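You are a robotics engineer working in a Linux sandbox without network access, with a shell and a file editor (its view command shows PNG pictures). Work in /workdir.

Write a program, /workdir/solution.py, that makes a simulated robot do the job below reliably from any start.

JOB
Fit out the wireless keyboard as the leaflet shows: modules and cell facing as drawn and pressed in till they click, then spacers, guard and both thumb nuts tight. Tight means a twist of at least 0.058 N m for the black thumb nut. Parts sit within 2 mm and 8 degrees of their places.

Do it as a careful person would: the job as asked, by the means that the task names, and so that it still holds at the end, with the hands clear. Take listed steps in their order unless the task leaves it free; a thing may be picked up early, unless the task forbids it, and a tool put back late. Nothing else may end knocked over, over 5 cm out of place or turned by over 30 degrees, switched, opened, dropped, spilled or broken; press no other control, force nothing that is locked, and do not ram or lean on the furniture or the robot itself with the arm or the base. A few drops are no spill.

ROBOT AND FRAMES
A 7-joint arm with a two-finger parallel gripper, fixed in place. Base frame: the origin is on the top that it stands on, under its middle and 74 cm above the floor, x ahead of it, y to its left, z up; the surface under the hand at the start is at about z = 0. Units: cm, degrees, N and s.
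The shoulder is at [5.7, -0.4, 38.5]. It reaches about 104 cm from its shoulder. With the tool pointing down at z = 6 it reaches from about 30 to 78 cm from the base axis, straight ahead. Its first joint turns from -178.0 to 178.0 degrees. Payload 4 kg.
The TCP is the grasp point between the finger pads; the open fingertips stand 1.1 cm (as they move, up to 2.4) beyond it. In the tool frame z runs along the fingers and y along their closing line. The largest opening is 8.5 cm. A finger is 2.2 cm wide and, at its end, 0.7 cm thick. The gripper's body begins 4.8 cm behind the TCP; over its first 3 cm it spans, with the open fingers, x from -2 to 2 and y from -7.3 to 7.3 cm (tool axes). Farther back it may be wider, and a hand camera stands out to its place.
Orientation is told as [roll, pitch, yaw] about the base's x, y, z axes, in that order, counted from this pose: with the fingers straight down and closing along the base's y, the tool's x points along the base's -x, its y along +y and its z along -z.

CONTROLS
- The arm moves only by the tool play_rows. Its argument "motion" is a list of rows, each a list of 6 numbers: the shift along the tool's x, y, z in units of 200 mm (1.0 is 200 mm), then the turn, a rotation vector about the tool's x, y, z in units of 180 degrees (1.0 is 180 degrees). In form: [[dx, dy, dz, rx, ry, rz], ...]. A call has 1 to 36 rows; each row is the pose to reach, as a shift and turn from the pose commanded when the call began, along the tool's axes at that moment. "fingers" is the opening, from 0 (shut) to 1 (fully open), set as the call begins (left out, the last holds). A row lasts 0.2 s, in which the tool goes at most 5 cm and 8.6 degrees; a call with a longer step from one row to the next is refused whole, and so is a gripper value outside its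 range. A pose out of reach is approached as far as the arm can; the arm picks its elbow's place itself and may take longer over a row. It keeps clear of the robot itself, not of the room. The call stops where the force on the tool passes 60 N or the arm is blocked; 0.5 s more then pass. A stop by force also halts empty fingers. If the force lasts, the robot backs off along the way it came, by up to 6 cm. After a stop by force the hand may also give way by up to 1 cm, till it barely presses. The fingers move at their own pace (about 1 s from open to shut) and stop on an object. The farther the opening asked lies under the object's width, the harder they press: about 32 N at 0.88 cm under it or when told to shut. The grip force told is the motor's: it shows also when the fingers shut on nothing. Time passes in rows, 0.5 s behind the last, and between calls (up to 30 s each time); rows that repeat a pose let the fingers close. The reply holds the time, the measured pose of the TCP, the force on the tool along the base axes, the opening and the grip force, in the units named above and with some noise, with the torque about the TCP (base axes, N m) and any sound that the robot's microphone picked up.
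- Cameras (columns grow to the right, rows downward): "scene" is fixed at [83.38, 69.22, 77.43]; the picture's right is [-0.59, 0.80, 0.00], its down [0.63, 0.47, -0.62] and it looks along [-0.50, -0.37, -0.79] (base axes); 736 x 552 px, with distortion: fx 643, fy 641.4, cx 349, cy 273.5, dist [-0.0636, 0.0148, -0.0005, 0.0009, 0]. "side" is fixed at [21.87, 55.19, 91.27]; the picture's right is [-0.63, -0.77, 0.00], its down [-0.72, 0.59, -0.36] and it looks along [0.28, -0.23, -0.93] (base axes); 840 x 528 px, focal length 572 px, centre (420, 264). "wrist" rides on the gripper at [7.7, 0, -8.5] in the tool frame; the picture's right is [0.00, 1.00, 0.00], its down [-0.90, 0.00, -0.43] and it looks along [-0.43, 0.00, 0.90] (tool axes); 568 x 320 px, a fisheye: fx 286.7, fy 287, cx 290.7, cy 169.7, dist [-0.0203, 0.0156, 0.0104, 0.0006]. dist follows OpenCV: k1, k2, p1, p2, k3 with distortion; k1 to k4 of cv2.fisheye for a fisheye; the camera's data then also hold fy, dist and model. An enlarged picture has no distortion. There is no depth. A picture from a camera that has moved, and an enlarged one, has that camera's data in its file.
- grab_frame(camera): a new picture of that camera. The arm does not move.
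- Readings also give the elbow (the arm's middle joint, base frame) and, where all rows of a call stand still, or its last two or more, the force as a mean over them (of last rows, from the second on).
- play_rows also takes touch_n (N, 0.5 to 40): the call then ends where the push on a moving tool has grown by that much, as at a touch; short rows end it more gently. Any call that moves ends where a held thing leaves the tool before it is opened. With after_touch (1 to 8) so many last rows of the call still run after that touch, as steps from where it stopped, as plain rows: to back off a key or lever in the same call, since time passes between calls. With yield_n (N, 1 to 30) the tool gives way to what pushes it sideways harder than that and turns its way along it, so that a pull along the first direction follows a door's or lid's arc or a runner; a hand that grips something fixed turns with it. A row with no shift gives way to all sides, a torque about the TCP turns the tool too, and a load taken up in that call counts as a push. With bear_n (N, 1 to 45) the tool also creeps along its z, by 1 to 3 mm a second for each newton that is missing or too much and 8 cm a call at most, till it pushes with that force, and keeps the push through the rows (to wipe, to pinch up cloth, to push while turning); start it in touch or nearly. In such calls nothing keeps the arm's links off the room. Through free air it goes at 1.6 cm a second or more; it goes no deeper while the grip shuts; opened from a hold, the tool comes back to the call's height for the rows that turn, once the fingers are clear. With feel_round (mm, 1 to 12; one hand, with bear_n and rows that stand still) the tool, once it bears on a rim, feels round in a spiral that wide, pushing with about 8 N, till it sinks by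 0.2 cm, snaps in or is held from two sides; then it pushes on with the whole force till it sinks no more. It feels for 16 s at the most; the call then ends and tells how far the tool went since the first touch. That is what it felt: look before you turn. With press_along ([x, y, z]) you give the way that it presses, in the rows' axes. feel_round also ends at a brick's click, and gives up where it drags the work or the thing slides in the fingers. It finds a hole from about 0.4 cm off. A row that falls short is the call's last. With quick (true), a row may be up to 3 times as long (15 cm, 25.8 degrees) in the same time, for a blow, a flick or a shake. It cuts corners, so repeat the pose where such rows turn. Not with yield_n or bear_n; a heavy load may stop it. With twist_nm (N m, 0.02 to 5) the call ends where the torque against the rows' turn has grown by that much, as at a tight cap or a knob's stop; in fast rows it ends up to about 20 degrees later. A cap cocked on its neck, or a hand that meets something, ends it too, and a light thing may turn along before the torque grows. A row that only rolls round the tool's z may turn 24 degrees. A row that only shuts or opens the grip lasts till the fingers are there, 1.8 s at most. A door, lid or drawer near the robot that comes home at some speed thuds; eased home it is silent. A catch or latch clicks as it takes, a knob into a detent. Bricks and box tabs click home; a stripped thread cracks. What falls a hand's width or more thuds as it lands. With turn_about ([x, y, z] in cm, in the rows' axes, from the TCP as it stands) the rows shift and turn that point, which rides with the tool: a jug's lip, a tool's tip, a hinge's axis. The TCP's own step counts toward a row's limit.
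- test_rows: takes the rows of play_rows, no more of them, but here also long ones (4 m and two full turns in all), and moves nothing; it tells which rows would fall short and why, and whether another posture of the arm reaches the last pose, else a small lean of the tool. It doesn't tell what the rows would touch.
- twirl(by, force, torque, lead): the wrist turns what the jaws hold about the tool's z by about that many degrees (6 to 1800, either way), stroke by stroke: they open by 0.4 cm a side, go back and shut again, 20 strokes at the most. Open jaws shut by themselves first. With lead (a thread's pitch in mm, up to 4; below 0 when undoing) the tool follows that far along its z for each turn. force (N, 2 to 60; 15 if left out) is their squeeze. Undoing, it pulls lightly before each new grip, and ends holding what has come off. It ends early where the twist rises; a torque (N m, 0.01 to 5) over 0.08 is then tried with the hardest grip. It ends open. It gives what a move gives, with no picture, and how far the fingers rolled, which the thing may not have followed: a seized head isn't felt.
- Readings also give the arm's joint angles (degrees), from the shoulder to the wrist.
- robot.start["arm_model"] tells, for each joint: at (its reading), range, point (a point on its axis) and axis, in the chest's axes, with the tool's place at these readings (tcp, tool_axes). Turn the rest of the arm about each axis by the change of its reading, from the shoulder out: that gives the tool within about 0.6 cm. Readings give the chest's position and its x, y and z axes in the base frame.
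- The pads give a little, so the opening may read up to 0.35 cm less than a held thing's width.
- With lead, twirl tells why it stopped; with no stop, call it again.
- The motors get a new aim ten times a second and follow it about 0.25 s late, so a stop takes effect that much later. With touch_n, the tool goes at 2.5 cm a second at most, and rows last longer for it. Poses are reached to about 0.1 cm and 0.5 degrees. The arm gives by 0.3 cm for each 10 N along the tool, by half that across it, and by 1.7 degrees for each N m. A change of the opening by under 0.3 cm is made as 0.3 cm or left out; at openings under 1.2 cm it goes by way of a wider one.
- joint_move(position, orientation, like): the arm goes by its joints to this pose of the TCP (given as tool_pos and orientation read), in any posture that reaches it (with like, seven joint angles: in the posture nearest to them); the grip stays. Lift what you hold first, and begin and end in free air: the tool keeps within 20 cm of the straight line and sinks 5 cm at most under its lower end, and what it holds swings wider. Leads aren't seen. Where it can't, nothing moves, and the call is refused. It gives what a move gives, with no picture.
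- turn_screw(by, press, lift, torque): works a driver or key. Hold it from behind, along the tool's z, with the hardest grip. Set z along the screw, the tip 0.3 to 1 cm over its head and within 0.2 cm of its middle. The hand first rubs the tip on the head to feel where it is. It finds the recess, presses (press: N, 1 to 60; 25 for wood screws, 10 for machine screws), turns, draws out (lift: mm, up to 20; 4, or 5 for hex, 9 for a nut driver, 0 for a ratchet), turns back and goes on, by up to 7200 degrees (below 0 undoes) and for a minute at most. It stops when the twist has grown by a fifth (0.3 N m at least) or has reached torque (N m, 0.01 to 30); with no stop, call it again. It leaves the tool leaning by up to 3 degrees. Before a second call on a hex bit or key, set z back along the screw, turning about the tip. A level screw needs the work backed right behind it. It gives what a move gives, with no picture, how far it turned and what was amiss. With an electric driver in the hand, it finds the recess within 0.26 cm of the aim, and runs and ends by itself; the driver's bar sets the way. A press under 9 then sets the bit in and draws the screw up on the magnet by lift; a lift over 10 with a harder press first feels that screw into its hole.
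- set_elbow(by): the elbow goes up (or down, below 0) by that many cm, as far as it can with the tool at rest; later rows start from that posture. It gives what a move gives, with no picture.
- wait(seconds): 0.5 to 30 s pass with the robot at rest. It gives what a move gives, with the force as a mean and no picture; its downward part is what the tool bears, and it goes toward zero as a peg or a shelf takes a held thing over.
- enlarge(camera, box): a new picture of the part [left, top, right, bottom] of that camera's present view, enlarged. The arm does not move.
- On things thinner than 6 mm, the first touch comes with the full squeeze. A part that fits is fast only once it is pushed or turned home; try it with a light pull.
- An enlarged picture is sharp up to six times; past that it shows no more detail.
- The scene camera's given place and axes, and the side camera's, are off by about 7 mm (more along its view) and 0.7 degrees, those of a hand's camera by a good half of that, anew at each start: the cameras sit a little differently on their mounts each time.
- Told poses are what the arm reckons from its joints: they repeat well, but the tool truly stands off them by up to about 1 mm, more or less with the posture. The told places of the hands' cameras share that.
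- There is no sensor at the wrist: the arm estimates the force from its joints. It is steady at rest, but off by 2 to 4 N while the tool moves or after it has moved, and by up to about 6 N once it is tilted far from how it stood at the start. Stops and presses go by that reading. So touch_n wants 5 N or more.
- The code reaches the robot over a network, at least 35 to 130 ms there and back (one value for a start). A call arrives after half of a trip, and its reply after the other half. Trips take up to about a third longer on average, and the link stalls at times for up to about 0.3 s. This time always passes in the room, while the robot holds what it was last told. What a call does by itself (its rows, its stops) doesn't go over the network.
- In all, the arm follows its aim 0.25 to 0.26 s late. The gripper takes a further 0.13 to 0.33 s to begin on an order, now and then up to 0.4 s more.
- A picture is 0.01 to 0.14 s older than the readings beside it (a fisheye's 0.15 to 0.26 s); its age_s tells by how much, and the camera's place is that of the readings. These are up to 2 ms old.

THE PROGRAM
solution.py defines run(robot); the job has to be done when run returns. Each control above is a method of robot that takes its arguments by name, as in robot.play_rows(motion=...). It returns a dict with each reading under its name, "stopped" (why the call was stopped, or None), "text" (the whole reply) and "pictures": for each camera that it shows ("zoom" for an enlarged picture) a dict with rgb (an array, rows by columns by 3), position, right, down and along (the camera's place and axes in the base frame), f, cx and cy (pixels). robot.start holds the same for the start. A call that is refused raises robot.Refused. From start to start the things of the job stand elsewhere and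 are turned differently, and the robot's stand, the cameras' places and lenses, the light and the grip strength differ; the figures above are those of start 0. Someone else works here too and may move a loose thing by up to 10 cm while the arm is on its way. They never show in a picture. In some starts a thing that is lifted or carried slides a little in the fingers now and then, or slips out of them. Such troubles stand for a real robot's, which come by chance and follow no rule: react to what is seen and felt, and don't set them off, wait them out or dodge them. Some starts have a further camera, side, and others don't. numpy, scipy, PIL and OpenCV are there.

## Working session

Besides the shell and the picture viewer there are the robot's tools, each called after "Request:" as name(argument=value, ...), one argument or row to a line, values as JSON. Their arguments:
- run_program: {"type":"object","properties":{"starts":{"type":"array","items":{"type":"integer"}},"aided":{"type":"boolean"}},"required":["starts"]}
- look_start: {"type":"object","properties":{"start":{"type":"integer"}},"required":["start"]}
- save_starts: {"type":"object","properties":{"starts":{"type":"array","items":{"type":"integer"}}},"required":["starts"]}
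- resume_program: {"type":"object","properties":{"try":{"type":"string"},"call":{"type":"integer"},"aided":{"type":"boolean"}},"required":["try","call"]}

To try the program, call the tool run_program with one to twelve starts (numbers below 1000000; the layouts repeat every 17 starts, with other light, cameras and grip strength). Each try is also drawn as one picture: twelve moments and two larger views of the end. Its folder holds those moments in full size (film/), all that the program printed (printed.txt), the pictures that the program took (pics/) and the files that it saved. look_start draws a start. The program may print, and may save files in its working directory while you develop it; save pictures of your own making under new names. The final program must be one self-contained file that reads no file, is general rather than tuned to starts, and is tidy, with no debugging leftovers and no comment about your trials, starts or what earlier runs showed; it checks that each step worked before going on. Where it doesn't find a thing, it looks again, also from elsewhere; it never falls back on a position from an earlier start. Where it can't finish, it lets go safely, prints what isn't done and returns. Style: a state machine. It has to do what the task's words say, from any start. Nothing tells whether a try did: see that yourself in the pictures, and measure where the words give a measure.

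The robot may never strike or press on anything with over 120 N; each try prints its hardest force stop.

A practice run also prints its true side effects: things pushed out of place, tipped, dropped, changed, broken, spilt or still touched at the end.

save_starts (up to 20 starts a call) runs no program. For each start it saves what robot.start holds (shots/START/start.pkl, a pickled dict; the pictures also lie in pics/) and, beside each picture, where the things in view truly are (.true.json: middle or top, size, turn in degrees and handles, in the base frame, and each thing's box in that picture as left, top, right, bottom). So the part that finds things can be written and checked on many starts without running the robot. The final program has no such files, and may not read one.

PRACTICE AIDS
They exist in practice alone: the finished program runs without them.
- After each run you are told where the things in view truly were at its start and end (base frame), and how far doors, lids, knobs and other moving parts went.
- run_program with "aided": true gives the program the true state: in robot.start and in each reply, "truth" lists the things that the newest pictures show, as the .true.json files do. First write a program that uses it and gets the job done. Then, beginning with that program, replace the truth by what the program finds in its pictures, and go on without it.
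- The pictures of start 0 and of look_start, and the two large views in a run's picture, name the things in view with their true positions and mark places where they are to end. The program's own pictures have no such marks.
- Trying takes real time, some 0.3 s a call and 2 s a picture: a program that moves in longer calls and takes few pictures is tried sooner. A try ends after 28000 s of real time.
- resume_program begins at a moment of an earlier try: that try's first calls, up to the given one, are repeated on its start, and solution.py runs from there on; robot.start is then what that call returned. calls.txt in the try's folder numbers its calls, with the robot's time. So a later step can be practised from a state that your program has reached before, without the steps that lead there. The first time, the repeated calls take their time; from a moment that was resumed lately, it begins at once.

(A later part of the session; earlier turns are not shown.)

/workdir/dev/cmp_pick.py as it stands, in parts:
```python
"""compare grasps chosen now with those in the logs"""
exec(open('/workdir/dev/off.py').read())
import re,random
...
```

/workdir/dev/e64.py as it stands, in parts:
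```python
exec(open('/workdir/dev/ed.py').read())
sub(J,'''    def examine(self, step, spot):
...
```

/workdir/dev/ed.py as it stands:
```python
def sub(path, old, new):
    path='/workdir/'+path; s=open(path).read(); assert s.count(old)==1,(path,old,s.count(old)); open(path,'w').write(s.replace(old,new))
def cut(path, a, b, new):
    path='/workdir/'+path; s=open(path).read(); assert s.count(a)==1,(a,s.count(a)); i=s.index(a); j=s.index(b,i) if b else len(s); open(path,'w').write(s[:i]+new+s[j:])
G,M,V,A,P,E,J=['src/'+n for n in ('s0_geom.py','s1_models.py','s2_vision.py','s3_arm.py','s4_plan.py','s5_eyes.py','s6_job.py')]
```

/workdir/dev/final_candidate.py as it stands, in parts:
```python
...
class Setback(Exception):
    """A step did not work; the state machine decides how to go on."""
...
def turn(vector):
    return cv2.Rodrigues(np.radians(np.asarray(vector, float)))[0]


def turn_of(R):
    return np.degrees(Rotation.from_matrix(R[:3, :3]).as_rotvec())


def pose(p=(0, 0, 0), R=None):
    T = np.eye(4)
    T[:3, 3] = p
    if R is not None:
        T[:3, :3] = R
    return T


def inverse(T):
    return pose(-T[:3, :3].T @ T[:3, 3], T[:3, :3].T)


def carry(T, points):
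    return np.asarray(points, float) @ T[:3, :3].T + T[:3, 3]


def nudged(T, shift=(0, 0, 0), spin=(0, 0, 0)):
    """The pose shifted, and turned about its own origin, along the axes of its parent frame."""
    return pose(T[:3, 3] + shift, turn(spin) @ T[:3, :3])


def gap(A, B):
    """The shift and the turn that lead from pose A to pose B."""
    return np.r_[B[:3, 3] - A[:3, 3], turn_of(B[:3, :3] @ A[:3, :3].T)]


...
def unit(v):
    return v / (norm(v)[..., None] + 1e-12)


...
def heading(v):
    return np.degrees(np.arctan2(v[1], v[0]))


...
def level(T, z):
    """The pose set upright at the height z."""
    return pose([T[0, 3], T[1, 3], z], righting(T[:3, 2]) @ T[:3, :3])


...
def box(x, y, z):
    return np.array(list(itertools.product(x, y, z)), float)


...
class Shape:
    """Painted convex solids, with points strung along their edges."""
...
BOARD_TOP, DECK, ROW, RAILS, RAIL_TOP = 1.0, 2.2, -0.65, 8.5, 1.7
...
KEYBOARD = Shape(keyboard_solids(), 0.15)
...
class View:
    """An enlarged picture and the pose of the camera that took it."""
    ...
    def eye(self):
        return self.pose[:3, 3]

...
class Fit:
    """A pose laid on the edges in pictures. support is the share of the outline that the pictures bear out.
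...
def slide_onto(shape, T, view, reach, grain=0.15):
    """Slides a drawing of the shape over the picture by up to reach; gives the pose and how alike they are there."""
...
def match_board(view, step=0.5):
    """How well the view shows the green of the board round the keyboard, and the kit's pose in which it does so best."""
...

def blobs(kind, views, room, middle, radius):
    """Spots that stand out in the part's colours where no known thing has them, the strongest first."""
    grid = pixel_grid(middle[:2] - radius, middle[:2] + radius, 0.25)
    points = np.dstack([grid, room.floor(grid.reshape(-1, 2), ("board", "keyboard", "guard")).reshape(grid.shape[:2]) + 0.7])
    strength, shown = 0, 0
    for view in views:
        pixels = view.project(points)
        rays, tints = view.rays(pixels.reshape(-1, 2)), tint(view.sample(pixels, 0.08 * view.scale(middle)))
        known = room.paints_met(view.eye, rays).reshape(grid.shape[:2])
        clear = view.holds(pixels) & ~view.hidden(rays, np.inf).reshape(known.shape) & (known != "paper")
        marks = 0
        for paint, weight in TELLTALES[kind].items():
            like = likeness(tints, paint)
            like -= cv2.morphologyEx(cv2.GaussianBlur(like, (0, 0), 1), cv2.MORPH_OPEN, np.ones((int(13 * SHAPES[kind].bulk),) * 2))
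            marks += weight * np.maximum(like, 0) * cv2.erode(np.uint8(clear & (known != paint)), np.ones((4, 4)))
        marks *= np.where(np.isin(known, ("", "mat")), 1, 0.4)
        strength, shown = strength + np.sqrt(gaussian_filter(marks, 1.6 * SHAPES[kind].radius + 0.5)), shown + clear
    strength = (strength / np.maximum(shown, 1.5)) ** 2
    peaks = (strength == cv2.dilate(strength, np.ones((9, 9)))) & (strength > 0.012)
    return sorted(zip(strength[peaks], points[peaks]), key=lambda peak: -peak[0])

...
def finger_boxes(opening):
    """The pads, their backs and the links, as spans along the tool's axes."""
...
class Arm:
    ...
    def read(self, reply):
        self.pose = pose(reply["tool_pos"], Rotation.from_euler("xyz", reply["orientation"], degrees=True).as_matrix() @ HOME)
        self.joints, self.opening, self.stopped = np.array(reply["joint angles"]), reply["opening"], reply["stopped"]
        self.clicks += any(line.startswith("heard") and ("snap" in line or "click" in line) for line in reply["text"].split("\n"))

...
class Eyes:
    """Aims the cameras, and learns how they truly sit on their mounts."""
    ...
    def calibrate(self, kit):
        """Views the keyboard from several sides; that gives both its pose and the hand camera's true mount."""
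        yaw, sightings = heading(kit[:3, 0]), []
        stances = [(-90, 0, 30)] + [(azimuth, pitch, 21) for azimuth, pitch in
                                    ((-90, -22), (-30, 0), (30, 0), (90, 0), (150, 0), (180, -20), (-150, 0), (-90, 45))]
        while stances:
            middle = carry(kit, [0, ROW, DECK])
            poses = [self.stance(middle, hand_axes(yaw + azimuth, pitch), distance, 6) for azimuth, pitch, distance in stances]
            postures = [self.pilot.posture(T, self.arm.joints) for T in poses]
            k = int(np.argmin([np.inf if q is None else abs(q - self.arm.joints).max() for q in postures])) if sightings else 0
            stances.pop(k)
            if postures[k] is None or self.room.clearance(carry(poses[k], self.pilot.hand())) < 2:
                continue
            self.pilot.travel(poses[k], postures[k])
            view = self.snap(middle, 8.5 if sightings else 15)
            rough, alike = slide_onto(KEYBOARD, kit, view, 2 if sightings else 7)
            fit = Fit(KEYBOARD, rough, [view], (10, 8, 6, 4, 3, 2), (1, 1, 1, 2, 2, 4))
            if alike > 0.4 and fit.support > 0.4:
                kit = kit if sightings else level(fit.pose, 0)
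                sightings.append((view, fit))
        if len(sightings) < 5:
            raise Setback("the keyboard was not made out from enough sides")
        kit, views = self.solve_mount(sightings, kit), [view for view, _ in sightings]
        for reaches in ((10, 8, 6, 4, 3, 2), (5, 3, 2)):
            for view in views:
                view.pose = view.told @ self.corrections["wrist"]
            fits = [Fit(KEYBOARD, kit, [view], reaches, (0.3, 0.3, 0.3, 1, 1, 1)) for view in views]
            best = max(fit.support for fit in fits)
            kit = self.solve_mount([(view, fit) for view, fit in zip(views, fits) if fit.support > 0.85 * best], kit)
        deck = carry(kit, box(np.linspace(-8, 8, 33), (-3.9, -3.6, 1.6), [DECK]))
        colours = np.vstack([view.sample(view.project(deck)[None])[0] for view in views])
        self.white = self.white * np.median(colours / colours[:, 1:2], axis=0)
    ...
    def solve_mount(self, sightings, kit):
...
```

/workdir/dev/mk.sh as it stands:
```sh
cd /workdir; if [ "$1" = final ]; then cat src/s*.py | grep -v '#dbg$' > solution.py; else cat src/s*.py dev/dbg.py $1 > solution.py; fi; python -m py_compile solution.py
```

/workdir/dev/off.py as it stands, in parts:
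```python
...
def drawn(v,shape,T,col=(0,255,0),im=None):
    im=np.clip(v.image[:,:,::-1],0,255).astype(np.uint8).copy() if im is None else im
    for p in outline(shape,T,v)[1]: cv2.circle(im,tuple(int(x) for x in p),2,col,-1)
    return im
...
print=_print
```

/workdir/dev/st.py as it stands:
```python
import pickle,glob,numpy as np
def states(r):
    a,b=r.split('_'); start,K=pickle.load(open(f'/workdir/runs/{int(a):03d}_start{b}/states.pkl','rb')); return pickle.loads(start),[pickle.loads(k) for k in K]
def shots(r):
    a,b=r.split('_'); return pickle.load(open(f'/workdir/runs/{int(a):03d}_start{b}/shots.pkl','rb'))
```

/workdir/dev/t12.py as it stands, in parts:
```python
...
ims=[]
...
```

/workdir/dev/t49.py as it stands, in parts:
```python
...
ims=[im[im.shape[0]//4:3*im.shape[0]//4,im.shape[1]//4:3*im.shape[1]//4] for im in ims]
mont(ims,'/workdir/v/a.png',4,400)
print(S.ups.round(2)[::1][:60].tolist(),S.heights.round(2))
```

```bash
cd /workdir; cat > dev/cal228.py <<'E'
exec(open('/workdir/dev/off.py').read())
import json
def load(f,corr=np.eye(4)):
    p=json.load(open(f.replace('.png','.json'))); p['rgb']=cv2.imread(f)[:,:,::-1].copy(); return View(p,corr)
fs=sorted(glob.glob('/workdir/runs/072_start228/pics/*zoom*.png'))
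score,kit=match_board(load(fs[0])); print(score,kit[:3,3],heading(kit[:3,0]))
s=[];ims=[]
for f in fs[1:10]:
    view=load(f)
    rough,alike=slide_onto(KEYBOARD,kit,view,2 if s else 7)
    fit=Fit(KEYBOARD,rough,[view],(10,8,6,4,3,2),(1,1,1,2,2,4))
    print(f[-12:],round(alike,2),round(fit.support,2),rough[:3,3],fit.pose[:3,3],heading(fit.pose[:3,0]))
    ims.append(cv2.resize(drawn(view,KEYBOARD,fit.pose),(500,500)))
    if alike>0.4 and fit.support>0.4:
        kit=kit if s else level(fit.pose,0); s.append(1)
cv2.imwrite('/workdir/v/a.png',np.vstack([np.hstack(ims[i:i+3]) for i in range(0,9,3)]))
E
python dev/cal228.py
```

```text
0.8092663288116455 [31.5 47.5  0. ] 88.0
007_zoom.png 0.49 0.89 [32.82 44.98 -0.  ] [33.38 45.14  1.62] 89.78845508069004
011_zoom.png 0.52 0.43 [32.54 44.99 -0.  ] [32.57 45.01  0.17] 90.37745217157772
014_zoom.png 0.62 0.39 [32.91 44.67  0.  ] [32.66 44.58  0.2 ] 91.01773964250225
018_zoom.png 0.62 0.28 [33.47 44.64  0.  ] [33.5  44.58  0.06] 88.9926033320929
022_zoom.png 0.54 0.5 [33.7  44.97  0.  ] [33.29 45.    0.72] 89.70286961279928
026_zoom.png 0.63 0.4 [33.55 45.41  0.  ] [33.18 45.23  0.57] 89.7991510043492
030_zoom.png 0.64 0.34 [33.24 45.54  0.  ] [33.06 44.91  0.64] 89.62156209293136
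034_zoom.png 0.64 0.4 [32.96 45.28  0.  ] [32.84 45.12  0.36] 90.43112951345876
039_zoom.png 0.72 0.87 [33.38 45.88  0.  ] [33.35 45.36  0.86] 90.08760914164324
```

```bash
cd /workdir; cat > dev/cal228.py <<'E'
exec(open('/workdir/dev/off.py').read())
import json
def load(f,corr=np.eye(4)):
    p=json.load(open(f.replace('.png','.json'))); p['rgb']=cv2.imread(f)[:,:,::-1].copy(); return View(p,corr)
fs=sorted(glob.glob('/workdir/runs/072_start228/pics/*zoom*.png'))
score,kit=match_board(load(fs[0])); print(score,kit[:3,3],heading(kit[:3,0]))
s=[];ims=[]
E=Eyes.__new__(Eyes); E.corrections={'wrist':np.eye(4)}
for f in fs[1:10]:
    view=load(f,E.corrections['wrist'])
    rough,alike=slide_onto(KEYBOARD,kit,view,2 if s else 7)
    fit=Fit(KEYBOARD,rough,[view],(10,8,6,4,3,2),(1,1,1,2,2,4))
    print(f[-12:],round(alike,2),round(fit.support,2),rough[:3,3],fit.pose[:3,3],heading(fit.pose[:3,0]))
    ims.append(cv2.resize(drawn(view,KEYBOARD,fit.pose),(500,500)))
    if alike>0.4 and fit.support>0.4:
        s.append((view,fit)); kit=E.solve_mount(s,level(fit.pose,0)); print('    ',E.corrections['wrist'][:3,3],turn_of(E.corrections['wrist'][:3,:3]),kit[:3,3])
cv2.imwrite('/workdir/v/a.png',np.vstack([np.hstack(ims[i:i+3]) for i in range(0,9,3)]))
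import pickle
for d in sorted(glob.glob('/workdir/runs/0[4-6]*_start*/states.pkl')):
    try:
        st,K=pickle.load(open(d,'rb')); S=pickle.loads(K[min(3,len(K)-1)]); c=S['eyes'][0]['wrist']
        print(d.split('/')[-2],c[:3,3],turn_of(c[:3,:3]),end=' | ')
    except Exception as e: pass
E
python dev/cal228.py | cut -c1-9000
```

```text
0.8092663288116455 [31.5 47.5  0. ] 88.0
007_zoom.png 0.49 0.89 [32.82 44.98 -0.  ] [33.38 45.14  1.62] 89.78845508069004
     [ 0.   -0.26  1.7 ] [-0.26  0.23  0.1 ] [32.74 45.03  0.02]
011_zoom.png 0.61 0.91 [32.74 45.03  0.02] [32.77 45.01  0.11] 89.88210230776549
     [-0.   -0.39  1.59] [-0.04  0.29 -0.07] [33.01 45.    0.03]
014_zoom.png 0.68 0.88 [33.14 44.92  0.03] [33.15 44.88  0.  ] 89.9676953260642
     [-0.03 -0.52  1.5 ] [-0.    0.17 -0.  ] [33.18 45.07  0.02]
018_zoom.png 0.7 0.86 [33.18 45.07  0.02] [33.22 45.04  0.04] 89.85283132236296
     [-0.02 -0.54  1.49] [-0.01  0.16  0.01] [33.2  45.07  0.02]
022_zoom.png 0.65 0.92 [33.2  45.07  0.02] [33.26 45.08  0.01] 89.90317844716118
     [ 0.01 -0.56  1.48] [-0.01  0.08  0.06] [33.21 45.08  0.01]
026_zoom.png 0.74 0.89 [33.21 45.08  0.01] [33.25 45.12  0.04] 89.78412348619128
     [ 0.04 -0.55  1.49] [ 0.04 -0.    0.13] [33.22 45.09  0.01]
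030_zoom.png 0.75 0.91 [33.22 45.09  0.01] [33.2 45.1 -0. ] 89.71724555074411
     [ 0.04 -0.53  1.51] [ 0.11 -0.    0.1 ] [33.22 45.08 -0.  ]
034_zoom.png 0.72 0.89 [33.22 45.08 -0.  ] [33.22 45.08  0.02] 89.7784519081274
     [ 0.01 -0.52  1.5 ] [0.15 0.07 0.05] [33.22 45.08  0.  ]
039_zoom.png 0.74 0.87 [33.22 45.08  0.  ] [33.31 45.07  0.05] 89.89345182124303
     [-0.02 -0.51  1.5 ] [ 0.16  0.18 -0.08] [33.22 45.08  0.01]
040_start12 [-0.46  0.13  0.07] [-0.01  0.12  0.21] | 041_start102 [-0.18  0.08  0.43] [-0.14  0.05  0.16] | 041_start103 [ 0.13 -0.26 -0.19] [-0.13  0.06 -0.11] | 041_start104 [-0.05  0.51 -0.37] [0.2  0.02 0.08] | 041_start105 [-0.22 -0.17  0.63] [-0.44 -0.32  0.01] | 041_start106 [ 0.52 -0.09 -0.23] [-0.34 -0.14 -0.47] | 041_start107 [ 0.   -0.01  0.22] [-0.02 -0.37 -0.26] | 041_start108 [-0.42 -0.1  -0.19] [-0.01 -0.05 -0.27] | 041_start109 [ 0.21 -0.08  0.16] [-0.3   0.17  0.17] | 041_start110 [0.69 0.07 0.22] [0.24 0.18 0.09] | 041_start111 [-0.08 -0.06 -0.15] [-0.06  0.06  0.02] | 041_start112 [-0.12  0.15 -0.43] [0.28 0.24 0.02] | 041_start113 [ 0.21 -0.01 -0.33] [-0.31 -0.03  0.06] | 042_start102 [-0.18  0.08  0.43] [-0.14  0.05  0.16] | 043_start104 [-0.05  0.51 -0.37] [0.2  0.02 0.08] | 044_start104 [-0.05  0.51 -0.37] [0.2  0.02 0.08] | 045_start104 [-0.05  0.51 -0.37] [0.2  0.02 0.08] | 046_start104 [-0.05  0.51 -0.37] [0.2  0.02 0.08] | 047_start107 [ 0.   -0.01  0.22] [-0.02 -0.37 -0.26] | 048_start102 [-0.18  0.08  0.43] [-0.14  0.05  0.16] | 049_start114 [0.24 0.36 0.27] [-0.15  0.17 -0.11] | 049_start115 [-0.02 -0.09  0.49] [-0.4  -0.22 -0.36] | 049_start116 [-0.21 -0.08  0.2 ] [-0.01 -0.07 -0.24] | 049_start117 [ 0.2   0.31 -0.62] [ 0.16 -0.07  0.09] | 049_start118 [-0.15 -0.29 -0.28] [-0.02 -0.23  0.21] | 049_start119 [ 0.4   0.61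 -0.32] [-0.   -0.    0.07] | 049_start120 [ 0.16  0.15 -0.04] [-0.2  -0.19 -0.33] | 049_start121 [-0.27  0.07  0.04] [0.35 0.05 0.26] | 049_start122 [-0.06 -0.16  0.13] [-0.48  0.05  0.11] | 049_start123 [ 0.5  -0.44  0.15] [-0.18  0.22 -0.08] | 049_start124 [-0.23  0.31 -0.67] [-0.3   0.24  0.02] | 049_start125 [ 0.37  0.05 -0.12] [0.23 0.24 0.31] | 050_start126 [ 0.02 -0.05 -0.54] [-0.42  0.08  0.23] | 050_start127 [ 0.22 -0.15  0.14] [-0.11  0.03 -0.11] | 050_start128 [ 0.11 -0.18 -0.25] [-0.31  0.2  -0.14] | 050_start129 [ 0.02 -0.53 -0.01] [-0.29 -0.1   0.14] | 050_start130 [-0.45 -0.41  0.6 ] [ 0.14 -0.21  0.02] | 050_start131 [-0.48 -0.09 -0.33] [-0.04  0.12  0.43] | 050_start132 [ 0.41 -0.15  0.04] [ 0.13  0.03 -0.02] | 050_start133 [-0.44 -0.35  0.07] [-0.36  0.28  0.55] | 050_start134 [0. 0. 0.] [0. 0. 0.] | 050_start135 [ 0.22 -0.19  0.2 ] [0.01 0.07 0.21] | 050_start136 [-0.21 -0.17 -0.1 ] [-0.04  0.27  0.27] | 050_start137 [-0.01  0.01  0.11] [ 0.09  0.16 -0.16] | 051_start126 [ 0.02 -0.05 -0.54] [-0.42  0.08  0.23] | 052_start138 [-0.21 -0.14 -0.12] [ 0.21 -0.04 -0.07] | 052_start139 [ 0.45  0.04 -0.24] [-0.01  0.51 -0.14] | 052_start140 [-0.07  0.06 -1.48] [ 0.29  0.25 -0.1 ] | 052_start141 [0.23 0.11 0.06] [ 0.39  0.17 -0.4 ] | 052_start142 [0.18 0.5  0.03] [-0.42  0.28  0.02] | 052_start143 [-0.01  0.07 -0.05] [0.07 0.35 0.15] | 052_start144 [ 0.37  0.03 -0.31] [-0.49 -0.07 -0.32] | 052_start145 [ 0.06 -0.1  -0.75] [-0.22 -0.07 -0.28] | 052_start146 [-0.26 -0.14 -1.39] [-0.14  0.1  -0.03] | 052_start147 [-0.07 -0.   -0.32] [-0.11 -0.04  0.16] | 052_start148 [-0.01 -0.13  0.23] [-0.32 -0.3  -0.21] | 052_start149 [ 0.07 -0.04 -0.37] [ 0.46 -0.12 -0.11] | 053_start150 [-0.54 -0.21 -0.35] [-0.24  0.19 -0.  ] | 053_start151 [ 0.53 -0.22  0.3 ] [-0.2  -0.13  0.06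] | 053_start152 [ 0.2 -0.  -0. ] [ 0.28 -0.28 -0.04] | 053_start153 [-0.15  0.09 -0.13] [-0.19 -0.15  0.03] | 053_start154 [ 0.37 -0.16 -0.27] [ 0.25 -0.19 -0.16] | 053_start155 [-0.02 -0.14  0.2 ] [ 0.04 -0.05  0.35] | 053_start156 [-0.19  0.42  0.23] [-0.09 -0.13  0.04] | 053_start157 [ 0.4   0.27 -0.24] [ 0.03 -0.19  0.33] | 053_start158 [-0.31  0.3   0.53] [-0.09  0.34  0.53] | 053_start159 [-0.01 -0.29  0.27] [-0.27 -0.45 -0.04] | 053_start160 [-0.24  0.09  0.78] [-0.33 -0.3   0.3 ] | 053_start161 [-0.29  0.19  0.47] [ 0.07  0.19 -0.07] | 054_start162 [0. 0. 0.] [0. 0. 0.] | 054_start163 [ 0.27  0.15 -0.87] [-0.12 -0.02  0.2 ] | 054_start164 [ 0.22 -0.28 -0.03] [-0.21  0.16  0.15] | 054_start165 [ 0.41 -0.09 -0.37] [ 0.06  0.12 -0.  ] | 054_start166 [-0.11  0.26  0.49] [-0.51  0.58  0.29] | 054_start167 [-0.25 -0.23 -0.08] [-0.1   0.21  0.16] | 054_start168 [-0.09  0.2   0.34] [-0.05  0.07  0.04] | 054_start169 [-0.13 -0.   -0.65] [-0.17 -0.35 -0.02] | 054_start170 [ 0.41 -0.14 -0.46] [-0.06  0.27  0.05] | 054_start171 [ 0.32 -0.    0.05] [ 0.16 -0.15 -0.  ] | 054_start172 [ 0.28 -0.46 -0.29] [-0.29  0.04  0.21] | 054_start173 [0.16 0.26 1.26] [-0.11  0.13 -0.02] | 055_start150 [0. 0. 0.] [0. 0. 0.] | 055_start151 [0. 0. 0.] [0. 0. 0.] | 055_start152 [0. 0. 0.] [0. 0. 0.] | 055_start155 [0. 0. 0.] [0. 0. 0.] | 055_start160 [0. 0. 0.] [0. 0. 0.] | 055_start166 [0. 0. 0.] [0. 0. 0.] | 056_start150 [0. 0. 0.] [0. 0. 0.] | 056_start152 [0. 0. 0.] [0. 0. 0.] | 056_start155 [0. 0. 0.] [0. 0. 0.] | 056_start160 [0. 0. 0.] [0. 0. 0.] | 057_start174 [-0.1   0.02  0.85] [-0.38  0.22  0.07] | 057_start175 [ 0.01 -0.4   0.25] [ 0.02 -0.19  0.31] | 057_start176 [ 0.02  0.03 -0.64] [0.14 0.   0.25] | 057_start177 [-0.13  0.04  0.66] [-0.37 -0.01  0.1 ] | 057_start178 [-0.08 -0.19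 -0.99] [-0.09 -0.02  0.15] | 057_start179 [-0.03 -0.14  1.  ] [0.12 0.14 0.32] | 057_start180 [ 0.24 -0.14 -0.16] [ 0.03 -0.27  0.34] | 057_start181 [-0.35 -0.17  0.46] [-0.31 -0.06  0.14] | 057_start182 [ 0.43 -0.29  0.24] [-0.12  0.03  0.19] | 057_start183 [ 0.08 -0.31 -0.13] [ 0.04 -0.15 -0.27] | 057_start184 [ 0.3  -0.12 -0.61] [0.01 0.04 0.24] | 057_start185 [ 0.12  0.02 -0.12] [ 0.17  0.39 -0.  ] | 058_start186 [-0.02 -0.5   0.12] [-0.04  0.02  0.23] | 058_start187 [ 0.08 -0.42  0.08] [-0.14 -0.06 -0.09] | 058_start188 [-0.07 -0.52 -0.11] [-0.25  0.47  0.17] | 058_start189 [0.27 0.07 1.19] [-0.04  0.16  0.16] | 058_start190 [-0.43  0.25 -0.2 ] [-0.09  0.1  -0.11] | 058_start191 [-0.13 -0.19  0.54] [-0.45 -0.06 -0.17] | 058_start192 [-0.83 -0.45 -0.84] [ 0.01 -0.2   0.07] | 058_start193 [ 0.18 -0.24  0.28] [-0.3  -0.27  0.24] | 058_start194 [ 0.16 -0.21  0.  ] [ 0.32  0.34 -0.01] | 058_start195 [-0.27 -0.4   0.17] [ 0.34 -0.19  0.08] | 058_start196 [-0.01  0.01  0.38] [-0.5  0.4  0.2] | 058_start197 [ 0.51 -0.19  0.21] [-0.14  0.19  0.1 ] | 059_start198 [ 0.18 -0.5   0.18] [-0.47  0.3  -0.02] | 059_start200 [ 0.49 -0.42  0.59] [0.49 0.34 0.08] | 059_start201 [-0.25  0.22 -0.39] [-0.07  0.16  0.19] | 059_start202 [-0.09 -0.24  0.06] [ 0.5  -0.53 -0.35] | 059_start203 [-0.1   0.02 -0.66] [-0.16  0.27  0.14] | 059_start204 [-0.02  0.23  0.06] [-0.22  0.08 -0.35] | 059_start205 [-0.04 -0.04 -0.12] [-0.04 -0.12  0.09] | 059_start207 [0.05 0.11 0.15] [-0.26 -0.06  0.04] | 059_start208 [ 0.14 -0.16 -0.54] [0.31 0.33 0.15] | 059_start209 [-0.12 -0.24  0.  ] [ 0.44 -0.14  0.45] | 060_start210 [ 0.09 -0.21 -0.19] [-0.2   0.17 -0.22] | 060_start211 [ 0.15 -0.04  0.43] [-0.3  -0.02  0.16] | 060_start212 [ 0.06 -0.02 -0.12] [ 0.21 -0.08 -0.13] | 060_start213 [ 0.1   0.3  -0.93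] [-0.08  0.17  0.14] | 060_start214 [-0.53 -0.01 -0.17] [-0.11 -0.46  0.21] | 060_start215 [ 0.14 -0.13  0.83] [0.   0.23 0.57] | 060_start216 [-0.13  0.   -0.47] [ 0.01 -0.02 -0.25] | 060_start217 [-0.29 -0.15 -1.01] [-0.15  0.38  0.31] | 060_start218 [ 0.52 -0.12  0.13] [ 0.   -0.06  0.01] | 060_start219 [-0.02  0.25  0.49] [-0.31  0.02 -0.17] | 061_start218 [ 0.52 -0.12  0.13] [ 0.   -0.06  0.01] | 062_start210 [ 0.09 -0.21 -0.19] [-0.2   0.17 -0.22] | 063_start0 [0.36 0.32 1.33] [0.1  0.28 0.17] | 063_start1 [-0.48 -0.41 -0.58] [0.16 0.24 0.36] | 063_start10 [-0.21  0.16  0.44] [-0.4   0.37  0.35] | 063_start11 [-0.19  0.17 -0.11] [-0.19 -0.15  0.05] | 063_start2 [ 0.33 -0.02 -0.17] [-0.29 -0.02  0.1 ] | 063_start3 [ 0.35  0.1  -0.11] [-0.2   0.03  0.13] | 063_start4 [-0.11  0.32  0.2 ] [-0.18 -0.43  0.21] | 063_start5 [-0.14  0.08 -0.09] [-0.03  0.01 -0.5 ] | 063_start6 [-0.05  0.2   0.65] [ 0.59 -0.08 -0.06] | 063_start7 [-0.    0.38  0.35] [-0.12 -0.02 -0.02] | 063_start8 [-0.11  0.06  0.43] [-0.27 -0.18  0.05] | 063_start9 [ 0.02 -0.18 -0.46] [ 0.   -0.09  0.15] | 064_start7 [-0.    0.38  0.35] [-0.12 -0.02 -0.02] | 065_start7 [-0.    0.38  0.35] [-0.12 -0.02 -0.02] | 066_start210 [ 0.09 -0.21 -0.19] [-0.2   0.17 -0.22] | 067_start210 [ 0.09 -0.21 -0.19] [-0.2   0.17 -0.22] | 068_start0 [0.36 0.3  1.37] [0.1  0.25 0.3 ] | 068_start1 [-0.49 -0.41 -0.59] [0.13 0.25 0.38] | 068_start12 [-0.49  0.12  0.09] [-0.01  0.22  0.12] | 068_start13 [-0.36  0.08 -0.03] [ 0.04 -0.26 -0.19] | 068_start14 [-0.04 -0.08  0.66] [0.04 0.38 0.28] | 068_start15 [-0.23 -0.21  0.5 ] [0.2  0.16 0.15] | 068_start16 [-0.09  0.6  -0.24] [ 0.61 -0.48 -0.01] | 068_start5 [-0.12  0.06 -0.05] [-0.02 -0.04 -0.41] | 068_start8 [-0.1   0.06  0.44] [-0.27 -0.18  0.02] | 068_start9 [ 0.02 -0.2  -0.44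] [-0.01 -0.08  0.06] | 069_start9 [ 0.02 -0.2  -0.44] [-0.01 -0.08  0.06] | 
```

```bash
cd /workdir; python - <<'E'
exec(open('/workdir/dev/ed.py').read())
sub(E,'''            rough, alike = slide_onto(KEYBOARD, kit, view, 2 if sightings else 7)
            fit = Fit(KEYBOARD, rough, [view], (10, 8, 6, 4, 3, 2), (1, 1, 1, 2, 2, 4))
            if alike > 0.4 and fit.support > 0.4:
                kit = kit if sightings else level(fit.pose, 0)
                sightings.append((view, fit))
        if len(sightings) < 5:
            raise Setback("the keyboard was not made out from enough sides")
        kit, views = self.solve_mount(sightings, kit), [view for view, _ in sightings]
''','''            fit = spot_keyboard(kit, view, 2 if sightings else 7)
            if fit:
                sightings.append((view, fit))
                kit = self.solve_mount(sightings, level(fit.pose, 0))
        if len(sightings) < 5:
            raise Setback("the keyboard was not made out from enough sides")
        views = [view for view, _ in sightings]
''')
sub(E,'''        yaw, sightings = heading(kit[:3, 0]), []
''','''        yaw, sightings, self.corrections["wrist"] = heading(kit[:3, 0]), [], np.eye(4)
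''')
sub(V,'''def blobs(kind, views''','''def spot_keyboard(kit, view, reach):
    """The fit of the keyboard within reach of that pose, in a view whose camera may stand nearer or farther than told; or None."""
    sight = unit(carry(kit, [0, ROW, DECK]) - view.eye)
    slid = [slide_onto(KEYBOARD, nudged(kit, sight * depth), view, reach) for depth in (0, -1.3, 1.3)]
    fits = [Fit(KEYBOARD, T, [view], (10, 8, 6, 4, 3, 2), (1, 1, 1, 2, 2, 4)) for T, alike in slid if alike > 0.4]
    return max((fit for fit in fits if fit.support > 0.4), key=lambda fit: fit.support, default=None)


def blobs(kind, views''')
E
cat > dev/caltest.py <<'E'
exec(open('/workdir/dev/off.py').read())
import time
dice=np.random.default_rng(int(sys.argv[1]))
runs=sorted(glob.glob('/workdir/runs/05[2-9]_start*/shots.pkl')+glob.glob('/workdir/runs/060_start*/shots.pkl'))
runs=[r for r in runs if not r.split('/')[-2][:3] in('055','056')]
for r in dice.permutation(runs)[:int(sys.argv[2])]:
    name=r.split('/')[-2]
    st,K=pickle.load(open(r.replace('shots','states'),'rb')); K=[pickle.loads(k) for k in K[:3]]
    if len(K)<3 or K[2]['state']!='survey': continue
    S=[s for s in pickle.load(open(r,'rb')) if K[1]['call']<s['call']<=K[2]['call']][:-1]
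    true=K[2]['eyes'][0]['wrist']; truekit=K[2]['plain']['kit']; kit=K[1]['plain']['kit']
    want=pose([*dice.normal(size=2)*0.6,dice.choice([-2.3,2.3])],turn(dice.normal(size=3)*0.5))
    Ey=Eyes.__new__(Eyes); Ey.corrections={'wrist':np.eye(4)}; sg=[]; sup=[]; t=time.time()
    for s in S:
        p=dict(s['pic']); p['rgb']=cv2.imdecode(p['rgb'],1); v=View(p,np.eye(4))
        v.told=v.told@true@inverse(want); v.pose=v.told@Ey.corrections['wrist']
        v.masks=[(Shape([("black",box(*sp)) for sp in finger_boxes(s['opening'])],10),s['tool'])]
        fit=spot_keyboard(kit,v,2 if sg else 7); sup.append(round(fit.support,2) if fit else 0)
        if fit: sg.append((v,fit)); kit=Ey.solve_mount(sg,level(fit.pose,0))
    print(name,np.array(sup),'mount err',gap(want,Ey.corrections['wrist']).round(2),'kit',gap(truekit,kit)[[0,1,2,5]].round(2),round(time.time()-t),flush=True)
E
(python dev/caltest.py 1 20 > v/c1.txt 2>&1 &) ; python dev/caltest.py 2 20 > v/c2.txt 2>&1; sleep 5; cat v/c1.txt v/c2.txt
```

```text
057_start185 [0.91 0.94 0.9  0.9  0.94 0.88 0.97 0.89] mount err [-0.02  0.01  0.02  0.03  0.03 -0.07] kit [-0.01  0.01 -0.01  0.1 ] 4
058_start193 [0.88 0.95 0.91 0.89 0.94 0.95 0.9  0.89] mount err [ 0.    0.    0.06 -0.06  0.    0.16] kit [-0.02  0.   -0.03 -0.14] 4
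053_start155 [0.9  0.94 0.88 0.87 0.94 0.91 0.9  0.89] mount err [ 0.    0.01 -0.02  0.06 -0.02 -0.08] kit [-0.01 -0.02  0.03  0.09] 4
054_start172 [0.92 0.94 0.91 0.9  0.94 0.93 0.94 0.89] mount err [ 0.    0.01  0.02  0.06  0.03 -0.03] kit [-0.02 -0.02 -0.02  0.05] 4
053_start152 [0.93 0.95 0.93 0.9  0.95 0.9  0.95 0.91] mount err [-0.03 -0.05  0.03  0.07  0.09  0.06] kit [-0.04 -0.   -0.04  0.03] 4
054_start169 [0.92 0.95 0.91 0.93 0.95 0.9  0.95 0.9 ] mount err [ 0.01  0.01 -0.04  0.01  0.09 -0.14] kit [-0.02  0.02  0.02  0.12] 4
053_start154 [0.93 0.95 0.92 0.97 0.92 0.95 0.93 0.91] mount err [ 0.04 -0.02  0.05 -0.04  0.    0.01] kit [ 0.02  0.05 -0.07  0.04] 4
059_start202 [0.93 0.94 0.89 0.89 0.94 0.92 0.93 0.89] mount err [-0.05 -0.02  0.01 -0.11  0.17 -0.13] kit [ 0.03 -0.01 -0.02  0.17] 4
054_start173 [0.92 0.93 0.93 0.97 0.94 0.96 0.94 0.92] mount err [ 0.02  0.01 -0.01 -0.02  0.01  0.06] kit [-0.01  0.01 -0.01 -0.06] 4
052_start144 [0.93 0.95 0.94 0.9  0.95 0.89 0.96 0.89] mount err [ 0.03 -0.04  0.04  0.06 -0.03 -0.03] kit [-0.03  0.01 -0.04  0.01] 4
059_start207 [0.93 0.95 0.9  0.96 0.88 0.94 0.92 0.92] mount err [-0.    0.02 -0.04  0.14  0.14  0.22] kit [-0.04  0.05  0.03 -0.13] 4
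060_start210 [0.88 0.93 0.89 0.86 0.94 0.91 0.92 0.89] mount err [ 0.04 -0.02  0.01 -0.04 -0.04  0.16] kit [-0.02  0.01  0.01 -0.19] 4
060_start215 [0.94 0.94 0.94 0.9  0.94 0.88 0.94 0.9 ] mount err [ 0.01 -0.02  0.04 -0.05 -0.14  0.08] kit [ 0.01 -0.04 -0.06 -0.15] 4
054_start165 [0.93 0.94 0.92 0.91 0.93 0.92 0.93 0.92] mount err [-0.03  0.02  0.05 -0.02  0.09 -0.21] kit [ 0.02  0.   -0.04  0.25] 3
053_start158 [0.95 0.94 0.95 0.95 0.96 0.91 0.97 0.9 ] mount err [ 0.01  0.02 -0.03  0.01 -0.05 -0.1 ] kit [ 0.   -0.01  0.02  0.04] 3
053_start153 [0.91 0.95 0.91 0.95 0.89 0.95 0.93 0.93] mount err [-0.03 -0.04  0.    0.03  0.05 -0.07] kit [ 0.01 -0.01 -0.    0.08] 4
059_start198 [0.94 0.94 0.93 0.9  0.94 0.92 0.95 0.9 ] mount err [-0.02 -0.01 -0.02  0.07 -0.09 -0.13] kit [-0.04 -0.04  0.01  0.12] 4
058_start190 [0.89 0.94 0.91 0.93 0.91 0.94 0.87 0.9 ] mount err [ 0.03 -0.01 -0.02  0.03 -0.15  0.19] kit [-0.03 -0.    0.01 -0.2 ] 4
057_start176 [0.92 0.95 0.89 0.89 0.94 0.96 0.91 0.91] mount err [-0.02 -0.01 -0.04 -0.06  0.04  0.06] kit [ 0.02 -0.    0.04  0.01] 4
058_start194 [0.92 0.94 0.91 0.87 0.93 0.92 0.95 0.91] mount err [0.01 0.   0.04 0.05 0.15 0.06] kit [ 0.01  0.05 -0.03  0.05] 4
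059_start205 [0.93 0.95 0.91 0.97 0.92 0.95 0.95 0.94] mount err [-0.   -0.02 -0.02  0.1  -0.02  0.05] kit [-0.01 -0.01  0.02 -0.03] 4
060_start213 [0.91 0.95 0.91 0.94 0.9  0.94 0.89 0.89] mount err [ 0.01 -0.06  0.05 -0.09 -0.03  0.11] kit [-0.   -0.01 -0.07 -0.09] 4
053_start156 [0.9  0.95 0.9  0.95 0.89 0.96 0.94 0.92] mount err [ 0.01 -0.05  0.02  0.    0.01  0.15] kit [-0.02  0.01 -0.06 -0.16] 4
059_start207 [0.93 0.95 0.9  0.96 0.88 0.94 0.92 0.92] mount err [ 0.    0.02 -0.05  0.14  0.13  0.24] kit [-0.04  0.05  0.04 -0.16] 4
053_start152 [0.93 0.95 0.93 0.91 0.95 0.9  0.95 0.91] mount err [ 0.01 -0.04  0.02  0.08 -0.04  0.24] kit [-0.04  0.   -0.02 -0.19] 4
054_start172 [0.93 0.95 0.91 0.9  0.94 0.93 0.94 0.89] mount err [-0.    0.02  0.01  0.07  0.05 -0.05] kit [-0.02 -0.02 -0.    0.08] 4
059_start208 [0.91 0.95 0.89 0.89 0.94 0.93 0.96 0.92] mount err [-0.03  0.01 -0.01 -0.1  -0.02  0.03] kit [ 0.04 -0.02  0.01 -0.04] 4
054_start173 [0.92 0.93 0.93 0.97 0.94 0.96 0.94 0.92] mount err [ 0.01 -0.01  0.   -0.04  0.05  0.01] kit [-0.01  0.01 -0.02  0.  ] 4
053_start159 [0.94 0.95 0.95 0.9  0.95 0.96 0.91 0.91] mount err [ 0.06  0.03 -0.05  0.04 -0.1   0.28] kit [ 0.01  0.04  0.03 -0.3 ] 4
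052_start143 [0.93 0.94 0.93 0.91 0.93 0.89 0.97 0.9 ] mount err [ 0.01  0.02  0.02  0.02  0.02 -0.17] kit [ 0.01 -0.02 -0.01  0.21] 4
057_start178 [0.88 0.92 0.83 0.85 0.93 0.9  0.87 0.87] mount err [ 0.01  0.01 -0.01 -0.   -0.06  0.09] kit [ 0.   -0.04  0.   -0.08] 4
052_start149 [0.94 0.95 0.92 0.9  0.94 0.93 0.95 0.92] mount err [-0.01 -0.01 -0.02 -0.04 -0.01  0.04] kit [ 0.03  0.    0.01 -0.02] 4
053_start151 [0.91 0.94 0.91 0.88 0.92 0.91 0.92 0.9 ] mount err [ 0.05 -0.05  0.01 -0.13 -0.08  0.13] kit [ 0.02  0.   -0.02 -0.19] 4
057_start176 [0.92 0.95 0.89 0.89 0.94 0.96 0.91 0.91] mount err [-0.   -0.01 -0.04 -0.07 -0.02  0.16] kit [ 0.02 -0.    0.04 -0.11] 4
058_start189 [0.92 0.93 0.94 0.9  0.94 0.96 0.91 0.91] mount err [ 0.06 -0.01 -0.03 -0.02 -0.14  0.14] kit [-0.   -0.01  0.01 -0.17] 4
058_start187 [0.9  0.94 0.91 0.95 0.91 0.95 0.9  0.91] mount err [-0.01 -0.02  0.02  0.01  0.03 -0.16] kit [-0.01  0.   -0.03  0.18] 4
058_start191 [0.86 0.89 0.86 0.84 0.93 0.89 0.88 0.87] mount err [0.02 0.01 0.04 0.01 0.05 0.03] kit [ 0.01  0.04 -0.03  0.03] 4
060_start218 [0.9  0.93 0.92 0.96 0.91 0.94 0.93 0.92] mount err [ 0.03 -0.    0.01  0.05  0.01  0.24] kit [-0.02  0.02 -0.01 -0.23] 4
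059_start209 [0.91 0.95 0.9  0.91 0.94 0.93 0.95 0.92] mount err [ 0.05 -0.01 -0.03 -0.13 -0.12  0.32] kit [ 0.02 -0.    0.01 -0.31] 4
060_start211 [0.94 0.93 0.94 0.91 0.95 0.89 0.96 0.89] mount err [ 0.03 -0.04  0.03 -0.02 -0.05  0.09] kit [-0.01 -0.01 -0.05 -0.13] 3
```

```bash
cd /workdir; sh dev/mk.sh
```

```text
(no output)
```

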